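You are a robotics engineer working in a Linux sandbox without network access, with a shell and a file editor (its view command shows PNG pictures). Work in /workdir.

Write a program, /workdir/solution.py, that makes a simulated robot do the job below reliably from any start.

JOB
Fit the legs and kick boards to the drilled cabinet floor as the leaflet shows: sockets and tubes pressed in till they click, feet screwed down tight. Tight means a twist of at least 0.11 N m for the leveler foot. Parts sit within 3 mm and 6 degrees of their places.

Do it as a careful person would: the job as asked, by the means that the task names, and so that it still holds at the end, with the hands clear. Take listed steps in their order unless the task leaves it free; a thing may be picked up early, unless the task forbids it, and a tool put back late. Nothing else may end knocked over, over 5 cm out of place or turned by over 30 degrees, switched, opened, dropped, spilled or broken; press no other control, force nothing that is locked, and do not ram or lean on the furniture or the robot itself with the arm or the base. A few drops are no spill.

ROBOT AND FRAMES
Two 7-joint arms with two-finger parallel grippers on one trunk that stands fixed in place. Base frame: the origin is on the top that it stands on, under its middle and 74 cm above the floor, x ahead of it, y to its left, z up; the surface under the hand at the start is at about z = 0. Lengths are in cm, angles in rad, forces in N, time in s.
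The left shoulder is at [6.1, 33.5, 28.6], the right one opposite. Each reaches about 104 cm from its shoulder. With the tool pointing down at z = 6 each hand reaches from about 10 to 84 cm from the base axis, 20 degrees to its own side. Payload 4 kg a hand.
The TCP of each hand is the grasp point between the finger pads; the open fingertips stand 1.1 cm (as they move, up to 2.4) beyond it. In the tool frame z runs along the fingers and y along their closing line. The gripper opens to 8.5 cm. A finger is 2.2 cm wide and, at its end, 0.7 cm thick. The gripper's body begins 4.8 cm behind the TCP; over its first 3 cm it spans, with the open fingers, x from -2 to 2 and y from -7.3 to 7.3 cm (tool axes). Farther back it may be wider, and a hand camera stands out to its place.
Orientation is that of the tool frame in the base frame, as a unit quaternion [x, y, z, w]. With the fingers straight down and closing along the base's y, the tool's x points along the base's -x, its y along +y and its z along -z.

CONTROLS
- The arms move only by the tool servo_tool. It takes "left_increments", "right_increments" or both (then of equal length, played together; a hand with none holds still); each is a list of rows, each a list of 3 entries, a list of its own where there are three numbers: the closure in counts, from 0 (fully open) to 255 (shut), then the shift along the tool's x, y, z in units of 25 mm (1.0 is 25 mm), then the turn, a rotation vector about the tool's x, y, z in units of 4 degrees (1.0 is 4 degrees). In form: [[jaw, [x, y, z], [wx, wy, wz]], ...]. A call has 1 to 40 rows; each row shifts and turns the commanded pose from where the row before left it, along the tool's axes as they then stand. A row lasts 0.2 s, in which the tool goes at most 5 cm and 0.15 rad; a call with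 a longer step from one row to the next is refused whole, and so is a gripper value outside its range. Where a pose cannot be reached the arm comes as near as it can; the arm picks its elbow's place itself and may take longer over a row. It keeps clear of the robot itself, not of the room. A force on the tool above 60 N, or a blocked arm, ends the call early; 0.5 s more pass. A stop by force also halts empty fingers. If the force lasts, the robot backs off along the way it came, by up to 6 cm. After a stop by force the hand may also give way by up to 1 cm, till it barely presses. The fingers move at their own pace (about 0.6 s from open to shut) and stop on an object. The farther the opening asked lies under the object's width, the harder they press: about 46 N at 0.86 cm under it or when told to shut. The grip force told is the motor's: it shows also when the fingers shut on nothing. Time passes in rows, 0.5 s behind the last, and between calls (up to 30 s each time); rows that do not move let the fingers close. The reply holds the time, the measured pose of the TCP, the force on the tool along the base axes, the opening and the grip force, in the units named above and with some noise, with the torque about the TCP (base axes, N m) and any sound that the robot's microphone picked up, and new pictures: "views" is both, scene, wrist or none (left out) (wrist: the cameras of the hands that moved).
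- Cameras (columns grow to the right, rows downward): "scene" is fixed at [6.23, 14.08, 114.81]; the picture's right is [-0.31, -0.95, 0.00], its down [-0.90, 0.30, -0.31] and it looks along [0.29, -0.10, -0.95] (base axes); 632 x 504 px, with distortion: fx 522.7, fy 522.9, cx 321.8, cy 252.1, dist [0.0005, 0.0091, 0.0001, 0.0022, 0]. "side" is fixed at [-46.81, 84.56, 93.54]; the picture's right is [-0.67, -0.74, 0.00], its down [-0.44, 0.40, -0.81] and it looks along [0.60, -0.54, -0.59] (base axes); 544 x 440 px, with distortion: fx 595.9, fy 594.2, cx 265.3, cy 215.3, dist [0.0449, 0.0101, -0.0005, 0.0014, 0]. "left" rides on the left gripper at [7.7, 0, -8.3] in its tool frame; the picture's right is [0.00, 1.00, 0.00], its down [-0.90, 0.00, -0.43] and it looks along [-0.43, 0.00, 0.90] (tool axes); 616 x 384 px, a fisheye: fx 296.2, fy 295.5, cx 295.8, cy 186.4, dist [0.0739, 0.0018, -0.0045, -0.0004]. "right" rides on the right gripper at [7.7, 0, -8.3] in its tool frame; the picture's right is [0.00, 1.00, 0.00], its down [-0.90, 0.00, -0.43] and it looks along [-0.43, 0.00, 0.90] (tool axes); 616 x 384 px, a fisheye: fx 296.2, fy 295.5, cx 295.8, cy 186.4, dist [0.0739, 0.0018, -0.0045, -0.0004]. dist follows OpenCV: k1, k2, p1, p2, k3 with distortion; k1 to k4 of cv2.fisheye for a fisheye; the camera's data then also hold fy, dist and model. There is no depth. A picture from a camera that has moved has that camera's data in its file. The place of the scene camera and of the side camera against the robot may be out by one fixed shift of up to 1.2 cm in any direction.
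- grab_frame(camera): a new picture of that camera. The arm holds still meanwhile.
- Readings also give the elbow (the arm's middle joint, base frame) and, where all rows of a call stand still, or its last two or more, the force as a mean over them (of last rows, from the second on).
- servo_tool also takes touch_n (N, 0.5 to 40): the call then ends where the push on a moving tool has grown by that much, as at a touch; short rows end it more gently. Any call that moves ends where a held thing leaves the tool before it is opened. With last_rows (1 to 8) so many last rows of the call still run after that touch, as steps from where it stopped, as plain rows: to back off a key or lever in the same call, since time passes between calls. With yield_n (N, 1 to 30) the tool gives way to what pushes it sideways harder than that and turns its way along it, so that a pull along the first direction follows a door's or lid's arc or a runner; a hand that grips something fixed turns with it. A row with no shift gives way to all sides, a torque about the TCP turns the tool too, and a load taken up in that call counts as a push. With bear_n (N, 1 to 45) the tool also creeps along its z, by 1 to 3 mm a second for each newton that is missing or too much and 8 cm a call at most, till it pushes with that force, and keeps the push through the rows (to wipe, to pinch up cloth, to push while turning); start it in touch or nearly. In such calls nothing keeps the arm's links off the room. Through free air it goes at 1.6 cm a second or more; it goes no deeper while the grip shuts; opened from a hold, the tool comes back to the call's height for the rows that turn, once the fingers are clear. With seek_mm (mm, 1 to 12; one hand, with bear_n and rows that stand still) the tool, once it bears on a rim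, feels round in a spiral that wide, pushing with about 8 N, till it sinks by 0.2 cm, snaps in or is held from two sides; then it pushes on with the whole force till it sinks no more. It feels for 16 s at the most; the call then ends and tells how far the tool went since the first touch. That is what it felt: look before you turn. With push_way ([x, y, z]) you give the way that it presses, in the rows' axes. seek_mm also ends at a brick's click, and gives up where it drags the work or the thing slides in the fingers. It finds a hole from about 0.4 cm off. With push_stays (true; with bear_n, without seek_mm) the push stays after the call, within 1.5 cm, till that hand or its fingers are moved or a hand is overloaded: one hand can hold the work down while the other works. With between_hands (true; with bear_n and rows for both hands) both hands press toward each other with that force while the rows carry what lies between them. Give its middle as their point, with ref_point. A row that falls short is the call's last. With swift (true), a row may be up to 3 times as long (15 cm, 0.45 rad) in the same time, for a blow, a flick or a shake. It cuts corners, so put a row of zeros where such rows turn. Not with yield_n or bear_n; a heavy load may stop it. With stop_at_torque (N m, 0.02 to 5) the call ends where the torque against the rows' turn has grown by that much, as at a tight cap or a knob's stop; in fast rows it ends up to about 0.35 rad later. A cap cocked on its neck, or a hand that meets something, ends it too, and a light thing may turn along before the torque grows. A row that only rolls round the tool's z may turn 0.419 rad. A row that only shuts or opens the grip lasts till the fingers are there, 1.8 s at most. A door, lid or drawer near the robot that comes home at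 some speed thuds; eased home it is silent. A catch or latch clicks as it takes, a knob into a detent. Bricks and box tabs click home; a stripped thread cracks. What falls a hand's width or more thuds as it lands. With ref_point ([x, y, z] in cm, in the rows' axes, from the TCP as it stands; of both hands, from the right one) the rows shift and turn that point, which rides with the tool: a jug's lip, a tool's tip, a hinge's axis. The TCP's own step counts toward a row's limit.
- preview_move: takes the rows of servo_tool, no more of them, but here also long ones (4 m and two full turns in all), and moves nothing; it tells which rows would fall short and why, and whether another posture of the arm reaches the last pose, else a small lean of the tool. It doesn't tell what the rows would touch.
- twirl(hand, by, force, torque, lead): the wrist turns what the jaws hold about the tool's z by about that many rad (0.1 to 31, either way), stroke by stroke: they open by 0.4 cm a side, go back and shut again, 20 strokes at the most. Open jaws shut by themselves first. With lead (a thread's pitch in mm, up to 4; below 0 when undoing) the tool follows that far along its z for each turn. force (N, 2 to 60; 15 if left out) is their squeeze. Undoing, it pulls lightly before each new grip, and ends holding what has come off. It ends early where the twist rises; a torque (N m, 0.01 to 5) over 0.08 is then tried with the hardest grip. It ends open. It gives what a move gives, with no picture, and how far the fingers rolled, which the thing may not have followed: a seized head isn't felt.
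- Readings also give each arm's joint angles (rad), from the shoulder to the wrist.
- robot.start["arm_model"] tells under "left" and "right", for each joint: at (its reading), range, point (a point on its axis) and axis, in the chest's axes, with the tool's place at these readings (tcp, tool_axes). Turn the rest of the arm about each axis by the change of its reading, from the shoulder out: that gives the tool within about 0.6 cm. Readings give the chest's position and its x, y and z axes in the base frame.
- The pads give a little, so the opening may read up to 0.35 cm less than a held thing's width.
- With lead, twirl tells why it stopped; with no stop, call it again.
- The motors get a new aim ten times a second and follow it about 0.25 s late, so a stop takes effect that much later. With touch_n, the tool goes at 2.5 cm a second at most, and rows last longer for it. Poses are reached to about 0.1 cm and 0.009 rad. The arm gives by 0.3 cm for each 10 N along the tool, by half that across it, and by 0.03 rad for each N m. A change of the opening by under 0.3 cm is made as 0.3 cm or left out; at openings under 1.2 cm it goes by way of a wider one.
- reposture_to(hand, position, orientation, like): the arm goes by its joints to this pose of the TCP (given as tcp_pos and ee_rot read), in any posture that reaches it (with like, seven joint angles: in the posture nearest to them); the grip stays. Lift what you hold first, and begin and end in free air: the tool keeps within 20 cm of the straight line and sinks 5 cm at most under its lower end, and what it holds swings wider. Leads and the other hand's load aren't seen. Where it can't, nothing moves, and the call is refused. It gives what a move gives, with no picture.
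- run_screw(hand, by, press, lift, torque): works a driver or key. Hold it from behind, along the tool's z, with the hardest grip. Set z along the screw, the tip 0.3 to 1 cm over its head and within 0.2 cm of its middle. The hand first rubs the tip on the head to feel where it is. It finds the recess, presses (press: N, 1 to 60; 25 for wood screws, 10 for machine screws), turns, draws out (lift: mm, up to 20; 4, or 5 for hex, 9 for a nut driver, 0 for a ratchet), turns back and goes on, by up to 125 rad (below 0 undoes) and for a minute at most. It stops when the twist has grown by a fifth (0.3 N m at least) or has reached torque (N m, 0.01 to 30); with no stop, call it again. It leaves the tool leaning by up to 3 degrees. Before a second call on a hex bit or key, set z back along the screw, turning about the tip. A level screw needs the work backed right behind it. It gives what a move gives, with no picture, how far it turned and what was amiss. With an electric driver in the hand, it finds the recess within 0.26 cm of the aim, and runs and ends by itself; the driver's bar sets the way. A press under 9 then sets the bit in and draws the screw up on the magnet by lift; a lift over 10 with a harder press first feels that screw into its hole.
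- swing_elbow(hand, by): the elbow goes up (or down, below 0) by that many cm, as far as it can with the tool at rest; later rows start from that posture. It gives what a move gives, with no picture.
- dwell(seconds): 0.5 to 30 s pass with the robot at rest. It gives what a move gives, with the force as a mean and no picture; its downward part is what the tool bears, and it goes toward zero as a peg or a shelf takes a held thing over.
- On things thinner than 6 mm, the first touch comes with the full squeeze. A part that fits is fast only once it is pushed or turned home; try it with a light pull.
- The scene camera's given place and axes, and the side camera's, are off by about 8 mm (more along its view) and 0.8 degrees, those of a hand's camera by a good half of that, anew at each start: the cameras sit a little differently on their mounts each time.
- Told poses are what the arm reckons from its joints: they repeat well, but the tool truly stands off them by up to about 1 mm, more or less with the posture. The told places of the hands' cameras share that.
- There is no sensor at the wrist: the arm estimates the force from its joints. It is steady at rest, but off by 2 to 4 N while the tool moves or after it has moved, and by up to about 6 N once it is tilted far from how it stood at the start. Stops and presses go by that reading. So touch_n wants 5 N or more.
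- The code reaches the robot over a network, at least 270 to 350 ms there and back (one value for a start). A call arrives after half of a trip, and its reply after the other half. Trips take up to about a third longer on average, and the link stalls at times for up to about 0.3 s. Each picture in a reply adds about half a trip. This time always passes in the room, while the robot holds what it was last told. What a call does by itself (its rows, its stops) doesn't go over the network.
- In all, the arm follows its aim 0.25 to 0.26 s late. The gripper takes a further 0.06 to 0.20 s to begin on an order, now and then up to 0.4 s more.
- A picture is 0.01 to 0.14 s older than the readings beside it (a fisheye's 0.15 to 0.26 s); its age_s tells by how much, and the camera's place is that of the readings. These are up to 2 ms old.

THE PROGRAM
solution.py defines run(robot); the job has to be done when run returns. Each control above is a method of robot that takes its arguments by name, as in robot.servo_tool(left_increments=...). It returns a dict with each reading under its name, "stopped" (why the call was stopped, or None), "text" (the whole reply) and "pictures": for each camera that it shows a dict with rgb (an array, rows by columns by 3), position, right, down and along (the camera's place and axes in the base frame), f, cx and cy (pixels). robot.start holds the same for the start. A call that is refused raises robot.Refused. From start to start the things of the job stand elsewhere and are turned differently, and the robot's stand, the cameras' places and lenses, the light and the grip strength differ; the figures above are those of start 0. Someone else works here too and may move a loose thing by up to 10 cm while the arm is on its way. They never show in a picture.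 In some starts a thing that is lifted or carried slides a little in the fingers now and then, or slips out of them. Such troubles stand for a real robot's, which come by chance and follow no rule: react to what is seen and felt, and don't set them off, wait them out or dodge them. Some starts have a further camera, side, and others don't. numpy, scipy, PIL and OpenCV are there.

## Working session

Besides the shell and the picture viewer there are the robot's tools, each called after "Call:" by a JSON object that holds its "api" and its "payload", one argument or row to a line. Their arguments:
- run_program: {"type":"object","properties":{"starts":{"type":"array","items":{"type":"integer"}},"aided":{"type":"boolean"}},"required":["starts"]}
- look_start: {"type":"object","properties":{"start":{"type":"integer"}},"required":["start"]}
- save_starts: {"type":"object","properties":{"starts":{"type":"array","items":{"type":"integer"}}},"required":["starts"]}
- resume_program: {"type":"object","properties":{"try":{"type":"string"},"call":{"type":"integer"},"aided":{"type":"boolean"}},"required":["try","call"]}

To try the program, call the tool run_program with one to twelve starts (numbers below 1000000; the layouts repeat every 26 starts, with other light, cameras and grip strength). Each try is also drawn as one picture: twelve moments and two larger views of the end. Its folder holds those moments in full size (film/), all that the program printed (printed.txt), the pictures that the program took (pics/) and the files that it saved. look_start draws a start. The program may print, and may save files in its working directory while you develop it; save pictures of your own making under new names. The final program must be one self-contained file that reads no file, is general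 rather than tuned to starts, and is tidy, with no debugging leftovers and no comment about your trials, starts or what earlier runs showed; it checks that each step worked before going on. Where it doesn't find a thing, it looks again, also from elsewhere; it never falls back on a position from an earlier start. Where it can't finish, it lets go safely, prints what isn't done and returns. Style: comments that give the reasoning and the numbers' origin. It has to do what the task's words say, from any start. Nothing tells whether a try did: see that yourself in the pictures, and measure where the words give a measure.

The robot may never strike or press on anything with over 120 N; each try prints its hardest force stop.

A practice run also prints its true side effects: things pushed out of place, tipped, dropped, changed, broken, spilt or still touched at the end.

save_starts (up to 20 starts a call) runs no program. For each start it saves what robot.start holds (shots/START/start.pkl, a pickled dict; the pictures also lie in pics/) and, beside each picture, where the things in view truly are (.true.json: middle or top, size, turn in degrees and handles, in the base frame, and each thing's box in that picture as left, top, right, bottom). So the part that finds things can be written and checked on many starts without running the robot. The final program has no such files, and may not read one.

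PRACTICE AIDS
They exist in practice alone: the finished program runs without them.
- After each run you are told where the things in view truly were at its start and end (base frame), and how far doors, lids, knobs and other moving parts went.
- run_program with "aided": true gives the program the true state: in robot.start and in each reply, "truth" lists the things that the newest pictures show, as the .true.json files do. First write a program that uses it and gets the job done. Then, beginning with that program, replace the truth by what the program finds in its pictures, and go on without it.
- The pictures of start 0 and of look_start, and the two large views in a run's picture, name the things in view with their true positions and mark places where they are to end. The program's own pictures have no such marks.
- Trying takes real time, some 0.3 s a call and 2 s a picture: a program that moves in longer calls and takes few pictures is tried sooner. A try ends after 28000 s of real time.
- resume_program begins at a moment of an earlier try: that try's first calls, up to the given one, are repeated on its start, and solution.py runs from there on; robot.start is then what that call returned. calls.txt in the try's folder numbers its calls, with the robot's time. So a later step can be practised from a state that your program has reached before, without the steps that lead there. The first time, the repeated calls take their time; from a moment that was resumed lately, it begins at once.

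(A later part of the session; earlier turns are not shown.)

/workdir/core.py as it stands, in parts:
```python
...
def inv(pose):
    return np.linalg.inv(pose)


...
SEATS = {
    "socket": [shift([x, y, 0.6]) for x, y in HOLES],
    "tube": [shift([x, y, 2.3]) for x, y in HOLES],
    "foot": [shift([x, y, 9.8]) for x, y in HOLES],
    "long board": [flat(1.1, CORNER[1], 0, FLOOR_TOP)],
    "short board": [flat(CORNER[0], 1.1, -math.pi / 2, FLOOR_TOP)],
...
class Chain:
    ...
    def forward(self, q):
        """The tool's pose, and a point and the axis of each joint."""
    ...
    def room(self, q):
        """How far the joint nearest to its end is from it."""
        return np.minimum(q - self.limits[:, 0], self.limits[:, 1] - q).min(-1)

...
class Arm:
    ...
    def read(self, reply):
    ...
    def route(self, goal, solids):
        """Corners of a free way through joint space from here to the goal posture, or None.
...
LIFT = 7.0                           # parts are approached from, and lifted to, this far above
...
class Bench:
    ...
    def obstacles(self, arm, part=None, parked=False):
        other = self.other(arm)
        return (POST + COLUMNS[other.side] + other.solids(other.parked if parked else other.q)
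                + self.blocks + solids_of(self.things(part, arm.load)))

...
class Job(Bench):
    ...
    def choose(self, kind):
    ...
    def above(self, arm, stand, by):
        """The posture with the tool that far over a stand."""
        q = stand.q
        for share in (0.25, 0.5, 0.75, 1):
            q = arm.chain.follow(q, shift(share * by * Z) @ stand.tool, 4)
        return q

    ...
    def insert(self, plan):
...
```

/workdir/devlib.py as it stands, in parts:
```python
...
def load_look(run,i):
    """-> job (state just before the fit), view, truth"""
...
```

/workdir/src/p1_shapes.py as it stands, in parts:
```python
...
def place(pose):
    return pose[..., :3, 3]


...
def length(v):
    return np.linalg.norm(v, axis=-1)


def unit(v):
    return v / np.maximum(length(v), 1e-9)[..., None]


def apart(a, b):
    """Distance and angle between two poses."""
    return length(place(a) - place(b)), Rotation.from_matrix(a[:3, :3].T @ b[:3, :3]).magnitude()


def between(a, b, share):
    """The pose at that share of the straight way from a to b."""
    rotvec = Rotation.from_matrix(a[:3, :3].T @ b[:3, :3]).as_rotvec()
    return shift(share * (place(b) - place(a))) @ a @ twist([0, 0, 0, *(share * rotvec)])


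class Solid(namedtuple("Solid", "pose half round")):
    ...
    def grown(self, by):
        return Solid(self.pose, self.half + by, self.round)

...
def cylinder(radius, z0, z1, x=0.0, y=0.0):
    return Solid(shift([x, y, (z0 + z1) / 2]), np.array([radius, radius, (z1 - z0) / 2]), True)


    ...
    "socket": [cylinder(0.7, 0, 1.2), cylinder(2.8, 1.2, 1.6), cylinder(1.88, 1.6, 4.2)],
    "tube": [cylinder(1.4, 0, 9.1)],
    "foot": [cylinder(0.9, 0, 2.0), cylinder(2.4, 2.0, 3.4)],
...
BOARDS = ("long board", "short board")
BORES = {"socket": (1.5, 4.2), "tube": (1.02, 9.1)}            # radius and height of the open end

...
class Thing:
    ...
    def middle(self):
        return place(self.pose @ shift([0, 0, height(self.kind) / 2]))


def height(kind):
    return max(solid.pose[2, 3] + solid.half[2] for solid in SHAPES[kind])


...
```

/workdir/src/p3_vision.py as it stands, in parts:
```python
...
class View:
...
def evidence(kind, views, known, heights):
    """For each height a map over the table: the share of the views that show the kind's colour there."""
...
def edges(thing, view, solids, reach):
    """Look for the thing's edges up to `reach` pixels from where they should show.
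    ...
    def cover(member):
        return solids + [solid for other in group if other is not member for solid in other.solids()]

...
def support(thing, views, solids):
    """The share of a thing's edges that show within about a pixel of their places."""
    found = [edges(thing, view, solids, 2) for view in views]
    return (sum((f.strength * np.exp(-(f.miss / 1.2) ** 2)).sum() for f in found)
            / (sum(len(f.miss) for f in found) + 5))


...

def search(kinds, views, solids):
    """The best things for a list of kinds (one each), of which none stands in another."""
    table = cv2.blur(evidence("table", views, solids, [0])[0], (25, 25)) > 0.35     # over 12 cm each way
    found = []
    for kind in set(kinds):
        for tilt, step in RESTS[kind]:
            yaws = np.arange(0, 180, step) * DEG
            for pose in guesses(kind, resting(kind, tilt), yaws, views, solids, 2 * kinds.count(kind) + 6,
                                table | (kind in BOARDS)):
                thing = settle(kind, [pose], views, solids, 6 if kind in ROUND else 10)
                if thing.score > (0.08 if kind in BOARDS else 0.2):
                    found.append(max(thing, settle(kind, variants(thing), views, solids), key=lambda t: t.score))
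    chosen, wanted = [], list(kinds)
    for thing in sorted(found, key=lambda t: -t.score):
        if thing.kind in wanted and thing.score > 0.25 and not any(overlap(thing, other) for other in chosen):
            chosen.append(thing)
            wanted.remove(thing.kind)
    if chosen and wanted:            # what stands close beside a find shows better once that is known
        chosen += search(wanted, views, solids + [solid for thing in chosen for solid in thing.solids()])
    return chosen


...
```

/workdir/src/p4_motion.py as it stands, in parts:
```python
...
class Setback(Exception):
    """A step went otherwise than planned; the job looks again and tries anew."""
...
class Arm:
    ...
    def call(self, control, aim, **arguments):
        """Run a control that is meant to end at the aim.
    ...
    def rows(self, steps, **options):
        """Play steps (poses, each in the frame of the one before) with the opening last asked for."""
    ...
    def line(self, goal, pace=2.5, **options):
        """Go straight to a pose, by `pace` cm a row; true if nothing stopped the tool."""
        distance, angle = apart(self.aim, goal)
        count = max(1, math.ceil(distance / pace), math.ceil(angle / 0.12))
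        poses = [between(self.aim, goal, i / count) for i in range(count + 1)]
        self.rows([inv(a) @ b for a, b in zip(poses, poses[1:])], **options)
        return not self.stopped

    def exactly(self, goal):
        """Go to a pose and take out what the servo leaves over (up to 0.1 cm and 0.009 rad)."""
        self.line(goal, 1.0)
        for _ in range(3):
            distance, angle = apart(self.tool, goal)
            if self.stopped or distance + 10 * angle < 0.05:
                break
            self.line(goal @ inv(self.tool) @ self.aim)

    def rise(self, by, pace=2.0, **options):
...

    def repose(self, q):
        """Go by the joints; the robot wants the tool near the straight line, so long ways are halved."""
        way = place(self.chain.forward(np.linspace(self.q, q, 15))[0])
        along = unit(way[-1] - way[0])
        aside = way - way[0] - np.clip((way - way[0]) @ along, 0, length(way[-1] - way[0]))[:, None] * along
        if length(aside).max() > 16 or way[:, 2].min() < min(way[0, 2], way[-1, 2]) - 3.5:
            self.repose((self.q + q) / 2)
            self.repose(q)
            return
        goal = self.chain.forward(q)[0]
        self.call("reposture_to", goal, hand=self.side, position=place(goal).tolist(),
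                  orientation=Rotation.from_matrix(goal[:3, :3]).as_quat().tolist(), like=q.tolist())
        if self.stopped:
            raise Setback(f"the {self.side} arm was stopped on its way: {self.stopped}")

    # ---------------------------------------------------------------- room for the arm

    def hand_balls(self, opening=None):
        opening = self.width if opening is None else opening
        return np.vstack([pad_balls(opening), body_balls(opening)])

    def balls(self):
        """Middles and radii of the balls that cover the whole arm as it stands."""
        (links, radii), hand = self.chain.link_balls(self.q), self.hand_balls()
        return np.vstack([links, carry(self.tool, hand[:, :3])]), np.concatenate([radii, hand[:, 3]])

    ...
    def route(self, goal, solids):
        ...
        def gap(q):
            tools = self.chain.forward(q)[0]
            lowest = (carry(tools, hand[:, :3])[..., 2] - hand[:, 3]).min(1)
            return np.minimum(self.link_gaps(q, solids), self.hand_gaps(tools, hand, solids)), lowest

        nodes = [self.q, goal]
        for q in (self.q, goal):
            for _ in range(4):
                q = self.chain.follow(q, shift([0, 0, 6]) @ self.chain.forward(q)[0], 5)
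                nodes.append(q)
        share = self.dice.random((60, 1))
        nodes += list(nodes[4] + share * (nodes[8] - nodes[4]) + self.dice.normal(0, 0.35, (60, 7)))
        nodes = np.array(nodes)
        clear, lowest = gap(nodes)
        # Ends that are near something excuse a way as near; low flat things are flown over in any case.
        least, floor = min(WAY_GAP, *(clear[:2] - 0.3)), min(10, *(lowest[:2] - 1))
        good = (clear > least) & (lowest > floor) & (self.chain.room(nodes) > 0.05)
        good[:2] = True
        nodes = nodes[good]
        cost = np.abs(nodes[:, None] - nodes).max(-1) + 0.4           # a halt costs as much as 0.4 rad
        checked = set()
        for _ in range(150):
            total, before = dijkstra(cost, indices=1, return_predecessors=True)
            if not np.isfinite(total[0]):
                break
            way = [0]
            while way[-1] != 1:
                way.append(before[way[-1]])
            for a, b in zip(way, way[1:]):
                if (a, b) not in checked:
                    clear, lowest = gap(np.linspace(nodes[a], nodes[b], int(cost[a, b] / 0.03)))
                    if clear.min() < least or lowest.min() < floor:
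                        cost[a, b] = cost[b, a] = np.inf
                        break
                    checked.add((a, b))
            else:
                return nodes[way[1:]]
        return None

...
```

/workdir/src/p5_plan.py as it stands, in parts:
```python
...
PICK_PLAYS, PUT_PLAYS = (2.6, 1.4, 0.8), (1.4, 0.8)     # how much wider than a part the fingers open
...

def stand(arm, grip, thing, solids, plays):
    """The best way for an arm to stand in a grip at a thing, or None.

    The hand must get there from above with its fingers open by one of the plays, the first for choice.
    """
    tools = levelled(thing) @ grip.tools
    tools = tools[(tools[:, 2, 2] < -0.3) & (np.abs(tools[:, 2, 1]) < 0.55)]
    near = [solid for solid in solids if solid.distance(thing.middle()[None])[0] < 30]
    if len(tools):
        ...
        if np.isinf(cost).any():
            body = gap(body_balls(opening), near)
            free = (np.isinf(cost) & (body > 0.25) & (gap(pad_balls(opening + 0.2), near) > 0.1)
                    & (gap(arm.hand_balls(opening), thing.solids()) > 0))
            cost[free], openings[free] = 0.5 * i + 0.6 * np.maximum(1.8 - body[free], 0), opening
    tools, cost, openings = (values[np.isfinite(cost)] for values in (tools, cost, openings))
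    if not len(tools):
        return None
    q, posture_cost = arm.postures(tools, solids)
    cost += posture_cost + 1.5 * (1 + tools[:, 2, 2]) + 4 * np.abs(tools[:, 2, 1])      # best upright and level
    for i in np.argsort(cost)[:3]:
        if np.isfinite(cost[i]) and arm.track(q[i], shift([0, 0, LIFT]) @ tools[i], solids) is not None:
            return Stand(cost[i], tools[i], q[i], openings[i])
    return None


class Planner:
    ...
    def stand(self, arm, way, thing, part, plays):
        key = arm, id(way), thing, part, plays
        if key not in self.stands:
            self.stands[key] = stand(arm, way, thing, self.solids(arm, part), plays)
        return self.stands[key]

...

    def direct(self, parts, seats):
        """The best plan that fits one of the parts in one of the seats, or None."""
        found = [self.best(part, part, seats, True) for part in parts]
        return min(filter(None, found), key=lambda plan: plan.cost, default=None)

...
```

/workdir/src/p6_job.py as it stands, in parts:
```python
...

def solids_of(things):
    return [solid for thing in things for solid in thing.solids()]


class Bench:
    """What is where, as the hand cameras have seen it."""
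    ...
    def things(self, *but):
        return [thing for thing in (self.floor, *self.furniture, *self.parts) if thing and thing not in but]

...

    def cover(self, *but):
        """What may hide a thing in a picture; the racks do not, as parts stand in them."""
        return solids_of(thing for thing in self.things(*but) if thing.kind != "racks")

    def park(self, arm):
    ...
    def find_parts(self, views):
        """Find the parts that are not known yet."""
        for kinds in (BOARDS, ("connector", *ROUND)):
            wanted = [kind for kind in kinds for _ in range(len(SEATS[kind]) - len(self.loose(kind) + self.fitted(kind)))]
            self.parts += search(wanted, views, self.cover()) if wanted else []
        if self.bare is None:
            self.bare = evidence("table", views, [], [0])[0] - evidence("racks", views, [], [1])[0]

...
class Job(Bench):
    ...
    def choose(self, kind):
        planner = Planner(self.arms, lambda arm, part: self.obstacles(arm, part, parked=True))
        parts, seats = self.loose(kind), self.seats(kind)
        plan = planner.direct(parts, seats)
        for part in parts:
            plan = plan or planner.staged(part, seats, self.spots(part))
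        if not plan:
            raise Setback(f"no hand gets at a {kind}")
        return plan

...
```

View /workdir/start0/pics/000_scene.png

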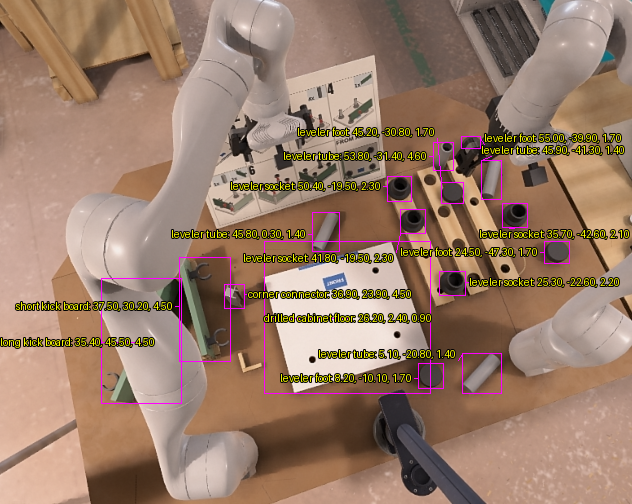

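```bash
cd /workdir && ls runs; ls runs/011_start0 | head -80; cat runs/011_start2/log.txt | tail -60 | cut -c1-260
```

```text
003_start0
004_start0
006_start0
007_start4
008_start0
008_start8
009_start105
009_start106
009_start107
009_start108
009_start109
009_start110
009_start111
009_start112
009_start113
009_start114
009_start115
009_start116
010_start117
010_start118
010_start119
010_start120
010_start121
010_start122
010_start123
010_start124
010_start125
010_start126
010_start127
010_start128
011_start0
011_start2
011_start9
calls.txt
film
film.png
log.txt
look000.pkl
look000.png
look001.pkl
look001.png
look002.pkl
look002.png
look003.pkl
look003.png
look004.pkl
look004.png
look005.pkl
look005.png
look006.pkl
look006.png
look007.pkl
look007.png
look008.pkl
look008.png
look009.pkl
look009.png
look010.pkl
look010.png
look011.pkl
look011.png
look012.pkl
look012.png
look013.pkl
look013.png
look014.pkl
look014.png
look015.pkl
look015.png
look016.pkl
look016.png
look017.pkl
look017.png
look018.pkl
look018.png
look019.pkl
look019.png
pics
printed.txt
solution.py
state0025.pkl
state0047.pkl
state0069.pkl
state0094.pkl
state0113.pkl
> step tube
  > choose tube
    plan left cost 3.4 grip 0.5 [ 36.56 -13.27   1.26] -> [45.95  0.08  6.74] seat z [ 0.35 -0.34 -0.87] [ 0.46  0.73 -0.5 ] open 5.4 4.199999999999999
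  > fetch 
    #142 289s L servo1  at [46.48 15.19 15.22] off [0.01 0.   0.09] [-0.2 -0.1  0. ] F [2.1 1.1 0.5] T [-0.23  0.44 -0.04] w 5.45  
    #143 293s L repos  at [ 48.79 -10.25  44.89] off [-0.02  0.01 -0.03] [-0.  -0.1 -0.1] F [-2.1  0.3  1. ] T [0.04 0.12 0.11] w 5.45  
    #144 297s L repos  at [ 35.27 -12.09   9.71] off [ 0.07 -0.02  0.05] [ 0.  -0.1 -0.1] F [0.6 0.1 0.5] T [-0.1   0.01  0.03] w 5.45  
    #145 look 26 left
    part tube [ 36.44 -13.14   1.25] tilt 92.3 sc 0.76 ERR [-0.06 -0.04 -0.15] ttilt 90 moved [-0.12  0.14 -0.01]
    #146 299s L servo2  at [ 35.14 -11.91   6.12] off [ 0.03 -0.01  0.04] [-0.3 -0.1 -0.2] F [-0.4  2.4  1. ] T [-0.14 -0.11 -0.04] w 5.45  
    #147 300s L servo1  at [ 35.2  -11.88   6.19] off [-0.03 -0.04 -0.03] [-0.2 -0.  -0.3] F [-0.4  2.3  0.9] T [-0.15 -0.11 -0.04] w 5.45  
    #148 301s L servo1  at [ 35.16 -11.96   6.09] off [-0.03  0.    0.04] [-0.2  0.2  0. ] F [-0.3  1.9 -0.2] T [-0.19  0.02 -0.02] w 5.45  
    #149 302s L servo1  at [ 35.18 -11.93   6.23] off [-0.04  0.02 -0.03] [ 0.3  0.2 -0.1] F [-1.4  1.8 -1. ] T [-0.28 -0.18  0.08] w 5.45  
    #150 303s L servo1  at [ 35.12 -11.91   6.16] off [ 0.    0.01 -0.03] [ 0.1  0.1 -0.4] F [-1.   1.5 -1.1] T [-0.31 -0.09  0.04] w 5.45  
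    #151 305s L servo7 {'touch_n': 8} at [ 35.11 -11.88   2.68] off [ 0.01 -0.02 -0.05] [0.1 0.1 0.1] F [0.8 2.3 1.7] T [-0.24  0.28 -0.04] w 5.45  
    #152 307s L servo1  at [ 35.16 -11.93   2.71] off [-0.04  0.03 -0.08] [0.1 0.1 0.1] F [-0.2  2.1  0.9] T [-0.19  0.02 -0.12] w 2.8  
    #153 308s L servo4  at [ 35.13 -11.92   9.74] off [-0.01  0.02 -0.11] [0.1 0.  0.3] F [-1.   0.9 -0.2] T [-0.06 -0.23 -0.14] w 2.8  
  > insert 
    REFUSED reposture_to it found no way there; nothing moved
    !! SETBACK the left arm refuses a move: it found no way there; nothing moved
Traceback (most recent call last):
  File "/workdir/dev.py", line 88, in main
    job=Job(p); (then or Job.run)(job)
                ~~~~~~~~~~~~~~~~~^^^^^
  File "/workdir/core.py", line 1353, in run
    self.assemble()
    ~~~~~~~~~~~~~^^
  File "/workdir/core.py", line 1360, in assemble
    self.step(kind)
    ~~~~~~~~~^^^^^^
  File "/workdir/dev.py", line 37, in g
    r=f(self,*a,**k)
  File "/workdir/core.py", line 1371, in step
    self.insert(plan)
    ~~~~~~~~~~~^^^^^^
  File "/workdir/dev.py", line 37, in g
    r=f(self,*a,**k)
  File "/workdir/core.py", line 1468, in insert
    self.go(arm, self.above(arm, plan.put, entry + 2))
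    ~~~~~~~^^^^^^^^^^^^^^^^^^^^^^^^^^^^^^^^^^^^^^^^^^^
  File "/workdir/core.py", line 1187, in go
    arm.travel(q, self.obstacles(arm))
    ~~~~~~~~~~^^^^^^^^^^^^^^^^^^^^^^^^
  File "/workdir/core.py", line 990, in travel
    self.repose(q)
    ~~~~~~~~~~~^^^
  File "/workdir/core.py", line 858, in repose
    self.repose((self.q + q) / 2)
    ~~~~~~~~~~~^^^^^^^^^^^^^^^^^^
  File "/workdir/core.py", line 862, in repose
    self.call("reposture_to", goal, hand=self.side, position=place(goal).tolist(),
    ~~~~~~~~~^^^^^^^^^^^^^^^^^^^^^^^^^^^^^^^^^^^^^^^^^^^^^^^^^^^^^^^^^^^^^^^^^^^^^
  File "/workdir/dev.py", line 37, in g
    r=f(self,*a,**k)
  File "/workdir/core.py", line 806, in call
    raise Setback(f"the {self.side} arm refuses a move: {refusal}") from None
core.Setback: the left arm refuses a move: it found no way there; nothing moved
```

```bash
cd /workdir && tail -5 runs/011_start2/calls.txt | cut -c1-600; cat > /tmp/r1.py <<'E'
import sys; sys.path.insert(0,'/workdir')
from devlib import *
job,view,truth=load_look('011_start2',26)
arm=job.arms[0]
print(arm.q, arm.chain.limits.T)
import pickle
job=pickle.loads(open('/workdir/runs/011_start2/state0141.pkl','rb').read())
for p in job.parts:
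    if p.seat is not None: p.seat=min(SEATS[p.kind],key=lambda s:length(place(s)-place(p.seat)))
plan=job.choose('tube'); arm=plan.arm
print(plan.pick.q,plan.put.q)
arm.q=job.above(arm,plan.pick,LIFT); arm.tool=arm.chain.forward(arm.q)[0]; arm.width=2.8
arm.load=plan.part; arm.hold=inv(plan.pick.tool)@plan.part.pose
g=job.above(arm,plan.put,4.5)
way=arm.route(g,job.obstacles(arm))
print(arm.q); print(way)
q=arm.q
for w in way:
    for s in np.linspace(0,1,9):
        t=arm.chain.forward(q+s*(w-q))[0]; print(place(t),t[:3,2], q+s*(w-q))
    q=w
E
python3 /tmp/r1.py
```

```text
149 302.1 s servo_tool
150 303.1 s servo_tool
151 305.4 s servo_tool
152 306.8 s servo_tool
153 308.4 s servo_tool
[ 0.43  0.87 -1.03  2.   -1.47 -0.84  1.44] [[-3.05 -2.2  -3.05  0.03 -3.05 -2.04 -3.05]
 [ 3.05  2.2   3.05  2.53  3.05  2.04  3.05]]
[ 0.45  1.07 -1.    2.02 -1.22 -0.93  1.28] [1.16 1.17 0.   1.13 0.8  1.6  0.67]
[ 0.4   0.91 -1.09  2.   -1.45 -0.9   1.45]
[[ 0.84  0.19 -0.48  1.19  0.15  0.87  1.56]
 [ 1.16  1.1  -0.    1.14  0.8   1.65  0.71]]
[ 35.34 -12.11   9.76] [ 0.35 -0.34 -0.87] [ 0.4   0.91 -1.09  2.   -1.45 -0.9   1.45]
[ 36.64 -22.    17.24] [ 0.37 -0.58 -0.72] [ 0.45  0.82 -1.02  1.9  -1.25 -0.68  1.47]
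[ 35.49 -29.55  25.9 ] [ 0.31 -0.77 -0.56] [ 0.51  0.73 -0.94  1.8  -1.05 -0.46  1.48]
[ 32.34 -34.35  34.17] [ 0.21 -0.88 -0.44] [ 0.56  0.64 -0.86  1.69 -0.85 -0.24  1.49]
[ 28.39 -36.48  40.94] [ 0.09 -0.92 -0.38] [ 0.62  0.55 -0.79  1.59 -0.65 -0.02  1.51]
[ 25.09 -36.31  45.93] [ 0.01 -0.92 -0.4 ] [ 0.67  0.46 -0.71  1.49 -0.45  0.2   1.52]
[ 23.64 -34.28  49.72] [ 0.   -0.88 -0.47] [ 0.73  0.37 -0.63  1.39 -0.25  0.42  1.53]
[ 24.54 -30.61  53.4 ] [ 0.09 -0.83 -0.55] [ 0.78  0.28 -0.56  1.29 -0.05  0.64  1.54]
[ 27.41 -25.16  58.01] [ 0.26 -0.75 -0.6 ] [ 0.84  0.19 -0.48  1.19  0.15  0.87  1.56]
[ 27.41 -25.16  58.01] [ 0.26 -0.75 -0.6 ] [ 0.84  0.19 -0.48  1.19  0.15  0.87  1.56]
[ 31.64 -24.63  49.27] [ 0.28 -0.6  -0.75] [ 0.88  0.3  -0.42  1.18  0.23  0.96  1.45]
[ 35.07 -22.95  40.83] [ 0.3  -0.42 -0.86] [ 0.92  0.41 -0.36  1.18  0.31  1.06  1.35]
[ 37.8  -20.23  33.09] [ 0.31 -0.21 -0.93] [ 0.96  0.53 -0.3   1.17  0.39  1.16  1.24]
[ 39.98 -16.7   26.39] [ 0.33  0.   -0.95] [ 1.    0.64 -0.24  1.16  0.48  1.26  1.14]
[ 41.73 -12.67  20.95] [ 0.35  0.22 -0.91] [ 1.04  0.75 -0.18  1.16  0.56  1.35  1.03]
[43.15 -8.49 16.92] [ 0.38  0.43 -0.82] [ 1.08  0.87 -0.12  1.15  0.64  1.45  0.93]
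[44.29 -4.54 14.29] [ 0.42  0.6  -0.68] [ 1.12  0.98 -0.06  1.15  0.72  1.55  0.82]
[45.16 -1.18 12.95] [ 0.46  0.73 -0.5 ] [ 1.16  1.1  -0.    1.14  0.8   1.65  0.71]
```

```bash
cd /workdir && grep -n -A14 "> insert" runs/011_start9/log.txt | tail -64 | cut -c1-250
```

```text
--
96:  > insert 
97-    #60 152s L repos  at [36.9  -4.48 23.6 ] off [-0.   -0.   -0.05] [-0.1 -0.1 -0.1] F [-0.9 -1.7 -1.8] T [ 0.34 -0.19 -0.03] w 3.8  
98-    #61 156s L repos  at [37.73 32.25  7.98] off [-0.01 -0.03  0.  ] [-0.2 -0.1 -0.1] F [-2.4 -0.7 -0.9] T [ 0.11 -0.22 -0.05] w 3.8  
99-    #62 look 12 left
100-    load socket [37.64 32.28  5.96] tilt 0.7 sc 0.64 ERR [-0.06 -0.02  0.06] ttilt 0 change [-0.    0.08 -0.02] [ 0.1 -0.8 -0. ]
101-    floor 0.85 floor [32.11 21.38  0.89] tilt 0.0 sc 0.00 ERR [-0.09 -0.02 -0.01] ttilt 0 dyaw 0.1 change [-0.08 -0.07 -0.04] [ 0.07  0.03 -0.04]
102-    #63 158s L servo2  at [37.68 32.17  6.39] off [ 0.06 -0.03  0.01] [-0.3 -0.3  0.1] F [-1.2 -0.3  0.5] T [ 0.02 -0.23 -0.09] w 3.8  
103-    #64 159s L servo1  at [37.84 32.07  6.42] off [-0.04  0.04 -0.  ] [-0.1  0.1  0.3] F [-1.2 -1.2 -1.1] T [ 0.34 -0.42  0.06] w 3.8  
104-    #65 160s L servo1  at [37.72 32.2   6.4 ] off [-0.03 -0.03  0.  ] [ 0.2  0.  -0.2] F [-0.8 -1.4 -0.8] T [ 0.21 -0.17  0.12] w 3.8  
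105-    #66 161s L servo1  at [37.7  32.19  6.39] off [ 0.01 -0.08  0.02] [-0.1 -0.2  0. ] F [-0.5 -0.1 -0.1] T [-0.02 -0.15 -0.01] w 3.8  
106-    #67 164s L servo14 {'touch_n': 6} at [37.72 32.13  4.97] off [-0.01 -0.02 -0.56] [-0.1 -0.2 -0.2] F [-1.1 -1.6  1.7] T [ 0.25 -0.27 -0.11] w 3.8 stopped in row 13 (left hand): the force on the tool changed by as much as was asked; the command
107-    #68 166s L servo5 {'bear_n': 35} at [37.78 32.13  4.65] off [-0.06  0.    0.32] [ 0.2  0.3 -0. ] F [-5.3 -1.1 30.7] T [ 0.19 -0.09  0.02] w 3.8  heard: snap
108-    #69 168s L servo1  at [37.74 32.16  4.65] off [ 0.04 -0.03  0.  ] [ 0.  0. -0.] F [-1.7 -1.2  1.1] T [ 0.23 -0.3   0.02] w 5.16  
109-    #70 170s L servo4  at [37.7  32.11 10.61] off [0.08 0.02 1.04] [ 0.1  0.1 -0. ] F [-0.2 -1.7 -1.8] T [ 0.29 -0.02 -0.02] w 5.16  
110-    #71 look 13 left
--
130:  > insert 
131-    #84 203s R repos  at [26.58 10.65  8.  ] off [ 0.01 -0.02 -0.04] [ 0.1  0.1 -0.1] F [-0.2 -0.9  0.1] T [ 0.07 -0.03  0.13] w 3.8  
132-    #85 look 15 right
133-    load socket [26.61 10.56  5.86] tilt 0.4 sc 0.52 ERR [-0.09 -0.04  0.06] ttilt 1 change [-0.03  0.08  0.01] [-0.2 -0.1  0. ]
134-    floor 0.83 floor [32.15 21.3   0.94] tilt 0.0 sc 0.00 ERR [-0.05 -0.1   0.04] ttilt 0 dyaw 0.2 change [ 0.05 -0.11  0.05] [-0.    0.06 -0.07]
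135-    #86 205s R servo2  at [26.62 10.62  6.56] off [-0.02 -0.02  0.02] [ 0.  -0.1 -0.1] F [-1.  -0.9  0.9] T [ 0.1  -0.29  0.12] w 3.8  
136-    #87 206s R servo1  at [26.62 10.62  6.55] off [-0.03 -0.03  0.06] [ 0.1 -0.1 -0.1] F [-1.2 -0.7  0.9] T [ 0.07 -0.31  0.12] w 3.8  
137-    #88 210s R servo14 {'touch_n': 6} at [26.6  10.59  5.07] off [-0.01 -0.   -0.46] [ 0.1 -0.3 -0.2] F [ 0.7 -1.4  2.6] T [0.03 0.04 0.16] w 3.8 stopped in row 14 (right hand): the force on the tool changed by as much as was asked; the commanded
138-    #89 212s R servo5 {'bear_n': 35} at [26.67 10.62  4.63] off [-0.07 -0.03  0.44] [-0.   0.5  0.1] F [-3.3 -8.9 31.1] T [-0.36 -0.06  0.14] w 3.8  heard: snap
139-    #90 213s R servo1  at [26.67 10.61  4.62] off [0.   0.01 0.01] [ 0.  -0.1  0.1] F [-0.3 -0.2  1.3] T [-0.04 -0.12  0.09] w 5.16  
140-    #91 215s R servo4  at [26.59 10.59 10.1 ] off [0.08 0.03 1.53] [-0.  -0.   0.1] F [-1.  -1.3 -1.5] T [ 0.01 -0.24 -0.03] w 5.16  
141-    #92 look 16 right
142-    floor 0.87 floor [32.15 21.29  0.95] tilt 0.0 sc 0.00 ERR [-0.05 -0.11  0.05] ttilt 0 dyaw 0.1 change [-0.   -0.01  0.  ] [-0.02 -0.03 -0.01]
143-== checkpoint 92 socket t 215.0 cpu 21
144-> step socket
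--
161:  > insert 
162-    #105 237s R repos  at [19.58 -4.61 17.58] off [-0.02  0.03 -0.05] [-0.   0.1 -0. ] F [-0.5 -0.6  0.5] T [ 0.03 -0.21  0.  ] w 3.8  
163-    #106 242s R repos  at [22.97 29.14  7.96] off [-0.02  0.02  0.05] [ 0.2 -0.1  0.4] F [-1.8 -2.6 -1.3] T [ 0.33 -0.49  0.05] w 3.8  
164-    #107 look 18 right
165-    load socket [22.91 29.05  5.97] tilt 0.4 sc 0.51 ERR [-0.09 -0.05  0.07] ttilt 1 change [-0.11  0.08 -0.04] [-0.1  0.3 -0. ]
166-    floor 0.77 floor [32.17 21.3   1.  ] tilt 0.0 sc 0.00 ERR [-0.03 -0.1   0.1 ] ttilt 0 dyaw 0.5 change [0.02 0.01 0.05] [ 0.02 -0.02  0.34]
167-    #108 243s R servo2  at [22.94 29.15  6.46] off [0.04 0.05 0.02] [ 0.  -0.1  0. ] F [-1.8 -0.3 -0.1] T [-0.04 -0.22 -0.03] w 3.8  
168-    #109 244s R servo1  at [23.06 29.3   6.5 ] off [-0.04 -0.06  0.01] [-0.2 -0.2  0. ] F [-2.1  0.1 -0.4] T [-0.17 -0.34  0.  ] w 3.8  
169-    #110 246s R servo1  at [22.96 29.18  6.49] off [-0.01 -0.04  0.  ] [ 0.2 -0.2  0. ] F [-2.6  0.7  0.1] T [-0.33 -0.36  0.07] w 3.8  
170-    #111 247s R servo1  at [22.97 29.16  6.47] off [-0.   -0.01  0.02] [-0.1 -0.2  0. ] F [-1.2  0.4 -0.8] T [-0.32 -0.2   0.12] w 3.8  
171-    #112 251s R servo14 {'touch_n': 6} at [22.98 29.23  4.99] off [-0.01 -0.08 -0.5 ] [-0.1 -0.3  0. ] F [-1.4  0.3  0.8] T [-0.05 -0.19  0.15] w 3.8 stopped in row 14 (right hand): the force on the tool changed by as much as was asked; the comma
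172-    #113 252s R servo5 {'bear_n': 35} at [22.96 29.26  4.65] off [ 0.02 -0.03  0.34] [ 0.1  0.1 -0. ] F [ -4.8 -13.1  31.5] T [-0.5  -0.24  0.11] w 3.8  heard: snap
173-    #114 254s R servo1  at [22.95 29.22  4.63] off [0.01 0.04 0.02] [-0.   0.  -0.1] F [-1.6 -0.7  1. ] T [ 0.01 -0.4   0.03] w 5.16  
174-    #115 256s R servo4  at [22.93 29.13  9.45] off [0.03 0.13 2.2 ] [-0.   0.  -0.1] F [-0.3  0.5  0. ] T [-0.19 -0.09  0.05] w 5.16  
175-    #116 look 19 right
--
206:  > insert 
207-    #134 290s R repos  at [41.33 13.49 14.49] off [ 0.01 -0.09 -0.02] [ 0.1 -0.2 -0. ] F [-1.9 -1.2  0.2] T [-0.04 -0.4   0.03] w 2.8  
208-    #135 look 23 right
209-    load tube [41.43 13.59 11.51] tilt 0.4 sc 0.59 ERR [ 0.03 -0.01  0.01] ttilt 0 change [ 0.13  0.06 -0.02] [-0.3 -0.1  0. ]
210-    floor 0.80 floor [32.2  21.33  0.97] tilt 0.0 sc 0.00 ERR [-0.   -0.07  0.07] ttilt 0 dyaw 0.3 change [ 0.07  0.09 -0.09] [0.04 0.   0.02]
211-    #136 292s R servo2  at [41.3  13.32 12.87] off [0.01 0.05 0.02] [-0.  -0.2  0. ] F [-1.4  0.9 -0.1] T [-0.11 -0.2   0.17] w 2.8  
212-    #137 293s R servo1  at [41.33 13.35 12.87] off [-0.    0.07  0.05] [-0.1 -0.4  0. ] F [-0.7  0.9 -0.4] T [-0.11 -0.14  0.17] w 2.8  
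213-    #138 294s R servo1  at [41.27 13.44 12.96] off [ 0.04 -0.   -0.02] [-0.3  0.1  0. ] F [-0.9 -0.1 -0.5] T [-0.07 -0.13  0.11] w 2.8  
214-    #139 295s R servo1  at [41.33 13.33 12.87] off [0.02 0.03 0.01] [0.2 0.  0. ] F [-1.4  0.2  0.1] T [-0.09 -0.24  0.09] w 2.8  
215-    #140 300s R servo23 {'touch_n': 6} at [41.36 13.36  9.97] off [-0.01  0.   -0.39] [ 0.2 -0.   0. ] F [-0.6 -1.   5.1] T [-0.2   0.15  0.1 ] w 2.8  
216-    #141 302s R servo5 {'bear_n': 35} at [41.4  13.45  9.77] off [-0.04 -0.09  0.2 ] [-0.5  0.3 -0.2] F [ -7.6 -10.3  31.7] T [-0.18  0.1   0.09] w 2.8  heard: snap
217-    #142 304s R servo1  at [41.37 13.36  9.76] off [0.03 0.09 0.01] [-0.2  0.1  0. ] F [-0.4  0.  -1.1] T [-0.16 -0.07  0.11] w 4.24  
218-    #143 306s R servo4  at [41.42 13.47 14.73] off [-0.02 -0.02  2.04] [ 0.4 -0.1 -0. ] F [0.1 0.2 0.1] T [-0.04  0.04 -0.06] w 4.24  
219-    #144 look 24 right
220-    floor 0.80 floor [32.2  21.32  0.94] tilt 0.2 sc 0.00 ERR [ 0.   -0.08  0.04] ttilt 0 dyaw 0.3 change [ 0.   -0.01 -0.02] [-0.05  0.16  0.04]
```

```bash
cd /workdir && python3 - <<'E'
import re
def sub(f,a,b,n=1):
    s=open(f).read(); assert s.count(a)>=1,(f,a); open(f,'w').write(s.replace(a,b) if n==0 else s.replace(a,b,n))
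# shapes
sub('src/p1_shapes.py','"tube": [cylinder(1.4, 0, 9.1)],','"tube": [cylinder(1.4, 0.2, 8.9), cylinder(1.23, 0, 9.1)],       # its ends are bevelled')
sub('src/p1_shapes.py','"tube": (1.02, 9.1)','"tube": (1.05, 9.1)')
sub('src/p1_shapes.py','''def height(kind):''','''def solids_of(things):
    return [solid for thing in things for solid in thing.solids()]


def height(kind):''')
sub('src/p6_job.py','''def solids_of(things):
    return [solid for thing in things for solid in thing.solids()]


''','')
# vision
sub('src/p3_vision.py','''    """The share of a thing's edges that show within about a pixel of their places."""
    found = [edges(thing, view, solids, 2) for view in views]
    return (sum((f.strength * np.exp(-(f.miss / 1.2) ** 2)).sum() for f in found)''','''    """The share of a thing's edges that show within about a pixel and 0.05 cm of their places."""
    found = [edges(thing, view, solids, 3) for view in views]
    return (sum((f.strength * np.exp(-(f.miss / (0.9 + 0.05 * length(f.pull))) ** 2)).sum() for f in found)''')
sub('src/p3_vision.py','''def search(kinds, views, solids):
    """The best things for a list of kinds (one each), of which none stands in another."""
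    table = cv2.blur(evidence("table", views, solids, [0])[0], (25, 25)) > 0.35     # over 12 cm each way
    found = []''','''def hiding(things):
    """Solids that hide what lies behind the things, but not the edges of what touches them."""
    return [solid.grown(-min(0.1, solid.half.min() / 2)) for solid in solids_of(things)]


def search(kinds, views, known):
    """The best new things for a list of kinds (one each), of which none stands in another."""
    solids, taken = hiding(known), solids_of(thing for thing in known if thing.kind != "racks")
    table = cv2.blur(evidence("table", views, taken, [0])[0], (25, 25)) > 0.35     # over 12 cm each way
    found = []''')
sub('src/p3_vision.py','yaws, views, solids, 2 * kinds.count(kind) + 6,','yaws, views, taken, 2 * kinds.count(kind) + 6,')
sub('src/p3_vision.py','''chosen += search(wanted, views, solids + [solid for thing in chosen for solid in thing.solids()])''','''chosen += search(wanted, views, known + chosen)''')
sub('src/p6_job.py','''    def cover(self, *but):
        """What may hide a thing in a picture; the racks do not, as parts stand in them."""
        return solids_of(thing for thing in self.things(*but) if thing.kind != "racks")
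''','''    def cover(self, *but):
        return hiding(self.things(*but))
''')
sub('src/p6_job.py','search(wanted, views, self.cover())','search(wanted, views, self.things())')
# motion
sub('src/p4_motion.py','''        distance, angle = apart(self.aim, goal)
        count = max(1, math.ceil(distance / pace), math.ceil(angle / 0.12))
        poses = [between(self.aim, goal, i / count) for i in range(count + 1)]
        self.rows([inv(a) @ b for a, b in zip(poses, poses[1:])], **options)
        return not self.stopped
''','''        for _ in range(2):           # the first move after a hard push falls up to 2.4 cm short
            distance, angle = apart(self.aim, goal)
            count = max(1, math.ceil(distance / pace), math.ceil(angle / 0.12))
            poses = [between(self.aim, goal, i / count) for i in range(count + 1)]
            self.rows([inv(a) @ b for a, b in zip(poses, poses[1:])], **options)
            if self.stopped or apart(self.tool, goal)[0] < 0.3:
                break
        return not self.stopped
''')
sub('src/p4_motion.py','''        """Go to a pose and take out what the servo leaves over (up to 0.1 cm and 0.009 rad)."""
        self.line(goal, 1.0)
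        for _ in range(3):
            distance, angle = apart(self.tool, goal)
            if self.stopped or distance + 10 * angle < 0.05:
                break
            self.line(goal @ inv(self.tool) @ self.aim)
''','''        """Go to a pose, and once more where the servo leaves more over than it mostly does."""
        self.line(goal, 1.0)
        distance, angle = apart(self.tool, goal)
        if not self.stopped and (distance > 0.12 or angle > 0.012):
            self.line(goal @ inv(self.tool) @ self.aim)
''')
s=open('src/p4_motion.py').read()
a=s.index('    def repose(self, q):'); b=s.index('    # ---------------------------------------------------------------- room for the arm')
s=s[:a]+'''    def repose(self, q):
        """Go by the joints, in two legs where the robot would refuse the whole way or has done so.

        It wants the tool near the straight line, and finds no posture where the wrist is straight.
        """
        postures = np.linspace(self.q, q, 15)
        way = place(self.chain.forward(postures)[0])
        along = unit(way[-1] - way[0])
        aside = way - way[0] - np.clip((way - way[0]) @ along, 0, length(way[-1] - way[0]))[:, None] * along
        if length(aside).max() < 16 and way[:, 2].min() > min(way[0, 2], way[-1, 2]) - 3.5:
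            goal = self.chain.forward(q)[0]
            try:
                self.call("reposture_to", goal, hand=self.side, position=place(goal).tolist(),
                          orientation=Rotation.from_matrix(goal[:3, :3]).as_quat().tolist(), like=q.tolist())
            except Setback:
                if np.abs(q - self.q).max() < 0.4:
                    raise
            else:
                if self.stopped:
                    raise Setback(f"the {self.side} arm was stopped on its way: {self.stopped}")
                return
        self.repose(max(postures[[7, 5, 9, 3, 11]], key=lambda middle: min(abs(middle[5]), 0.3)))
        self.repose(q)

'''+s[b:]
s=s.replace('''        share = self.dice.random((60, 1))
        nodes += list(nodes[4] + share * (nodes[8] - nodes[4]) + self.dice.normal(0, 0.35, (60, 7)))
        nodes = np.array(nodes)
        clear, lowest = gap(nodes)''','''        share = self.dice.random((80, 1))
        nodes += list(nodes[3] + share * (nodes[7] - nodes[3]) + self.dice.normal(0, 0.3, (80, 7)))
        nodes = np.array(nodes)
        clear, lowest = gap(nodes)''')
s=s.replace('''        good = (clear > least) & (lowest > floor) & (self.chain.room(nodes) > 0.05)
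        good[:2] = True
        nodes = nodes[good]
        cost = np.abs(nodes[:, None] - nodes).max(-1) + 0.4           # a halt costs as much as 0.4 rad
''','''        good = (clear > least) & (lowest > floor) & (self.chain.room(nodes) > 0.05) & (np.abs(nodes[:, 5]) > 0.25)
        good[:2] = True
        nodes = nodes[good]
        swing = np.abs(nodes[:, None] - nodes).max(-1)
        # A halt costs as much as 0.4 rad. A load is best carried low, where a fall does it no harm.
        cost = swing + 0.4 + (0.02 * (lowest[good, None] + lowest[good]) if self.load else 0)
''')
s=s.replace('int(cost[a, b] / 0.03)','3 + int(swing[a, b] / 0.025)')
open('src/p4_motion.py','w').write(s)
# plan
sub('src/p5_plan.py','def stand(arm, grip, thing, solids, plays):','def stand(arm, grip, thing, solids, plays, start=None):')
sub('src/p5_plan.py','q, posture_cost = arm.postures(tools, solids)','q, posture_cost = arm.postures(tools, solids, start)')
sub('src/p5_plan.py','''    def direct(self, parts, seats):''','''    def smoothed(self, plan):
        """The plan with its two postures as much alike as may be, so that the load swings little."""
        solids = self.solids(plan.arm, plan.part)
        put = stand(plan.arm, plan.grip, plan.goal, solids, PUT_PLAYS, plan.pick.q) or plan.put
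        pick = stand(plan.arm, plan.grip, plan.part, solids, PICK_PLAYS, put.q) or plan.pick
        return plan._replace(pick=pick, put=put)

    def direct(self, parts, seats):''')
sub('src/p6_job.py','''            raise Setback(f"no hand gets at a {kind}")
        return plan''','''            raise Setback(f"no hand gets at a {kind}")
        return planner.smoothed(plan)''')
E
./build.sh; cat dev/f2.py; cat dev/p4.py; ls /tmp/*.py
```

```text
sys_path=__import__('sys').path.insert(0,'/tmp')
from f1 import furniture
from devlib import *
import sys,time
for f in surveys()[int(sys.argv[1]):int(sys.argv[2])]:
    arms,views,tr,fl=calibrated(f)
    t0=time.time()
    known=[fl]+furniture(views)
    solids=[s for t in known if t.kind!='racks' for s in t.solids()]
    print(f[14:27], end=' ')
    got=search(list(BOARDS),views,solids)
    solids=solids+[s for t in got for s in t.solids()]
    got+=search(['connector']+4*list(ROUND),views,solids)
    print(round(time.time()-t0), 'min', ' '.join('%s %.2f'%(k[:4],min([t.score for t in got if t.kind==k]+[9])) for k in SEATS))
    for t in got:
        d,i=min((length(u.middle()-t.middle()),i) for i,u in enumerate(tr)); u=tr[i]
        ang=apart(u.pose,t.pose)[1]/DEG if t.kind not in ROUND else 0
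        tl=math.acos(min(1,abs(t.pose[2,2])))/DEG
        if u.kind!=t.kind or d>.45 or ang>4 or abs(tl-u.true.get('tilt',0))>7: print('   BAD',t.kind,'%.2f'%(t.score),t.middle(),'tilt %.0f/%d'%(tl,u.true.get('tilt',0)),u.kind,round(d,2),round(ang))
    for u in tr:
        if u.kind!='floor' and not any(t.kind==u.kind and length(u.middle()-t.middle())<1.5 for t in got): print('   MISS',u.kind,u.middle(),u.true.get('tilt'),len(best_views(u,views,solids)))
sys_path=__import__('sys').path.insert(0,'/tmp')
from p1 import *
def spots_for(things,part,fl):
    g=np.array([(x,y,0) for x in range(14,60,3) for y in range(-57,58,3)],float)
    sol=[s for t in things if t is not part for s in t.solids()]+POST+COLUMNS['left']+COLUMNS['right']
    room=np.min([s.distance(g+[0,0,1]) for s in sol],0)
    reach=np.array([length(g[:,:2]-[6,y]) for y in (33.5,-33.5)])
    ok=np.clip(np.minimum(reach-30,66-reach),-10,5)
    score=np.minimum(room,10)+ok.max(0)+0.3*ok.min(0)-0.05*length(g-part.middle())-99*(room<5)
    out=[place(fl.pose@shift([0,0,1.8]))]
    for _ in range(6):
        i=score.argmax(); out.append(g[i]); score[length(g-g[i])<12]=-999
    return out
if __name__=='__main__':
 for f in surveys()[int(sys.argv[1]):int(sys.argv[2])]:
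  for flip in (0,1):
    n,arms,things=world(f); fl=things[0]; t0=time.time(); log=[]
    if flip:
        for t in things:
            if t.kind=='tube' and t.pose[2,2]<.5: t.pose=spun(t.pose,'tube',2)[1]
    def solids(a,p):
        b=arms[a is arms[0]]
        return POST+COLUMNS[b.side]+b.solids(b.q)+[s for t in things if t is not p for s in t.solids()]
    for kind in ('socket','tube','long board','connector','short board','foot')[:2 if flip else 6]:
        seats=[Thing(kind,fl.pose@s) for s in SEATS[kind]]; parts=[t for t in things if t.kind==kind]
        while parts:
            P=Planner(arms,solids); p=P.direct(parts,seats)
            if p:
                if p.cost>4: log.append('%s%s%.0f'%(kind[0],p.arm.side[0].upper(),p.cost))
                p.part.pose=p.goal.pose; parts.remove(p.part); seats.remove(p.goal); continue
            t1=time.time()
            p=min(filter(None,[P.staged(x,seats,spots_for(things,x,fl)) for x in parts]),key=lambda p:p.cost,default=None)
            if p:
                log.append('[%s%s%.0f g%.1f %s %ds]'%(kind[0],p.arm.side[0].upper(),p.cost,p.grip.cost,tuple(p.goal.middle().round(0).astype(int).tolist()),time.time()-t1)); p.part.pose=p.goal.pose; continue
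            log.append('NONE %s %s'%(kind,[tuple(p.middle().round(0).astype(int).tolist()) for p in parts]))
            for p,s in zip(parts,seats): p.pose=s.pose
            break
    print(n,n%26,'flip'*flip,round(time.time()-t0),' '.join(log),flush=True)
/tmp/a.py
/tmp/f1.py
/tmp/f2.py
/tmp/f3.py
/tmp/p1.py
/tmp/p2.py
/tmp/p3.py
/tmp/p4.py
/tmp/p5.py
/tmp/pole.py
/tmp/r1.py
/tmp/st.py
/tmp/t1.py
/tmp/t2.py
/tmp/t3.py
/tmp/t4.py
/tmp/t5.py
/tmp/t6.py
```

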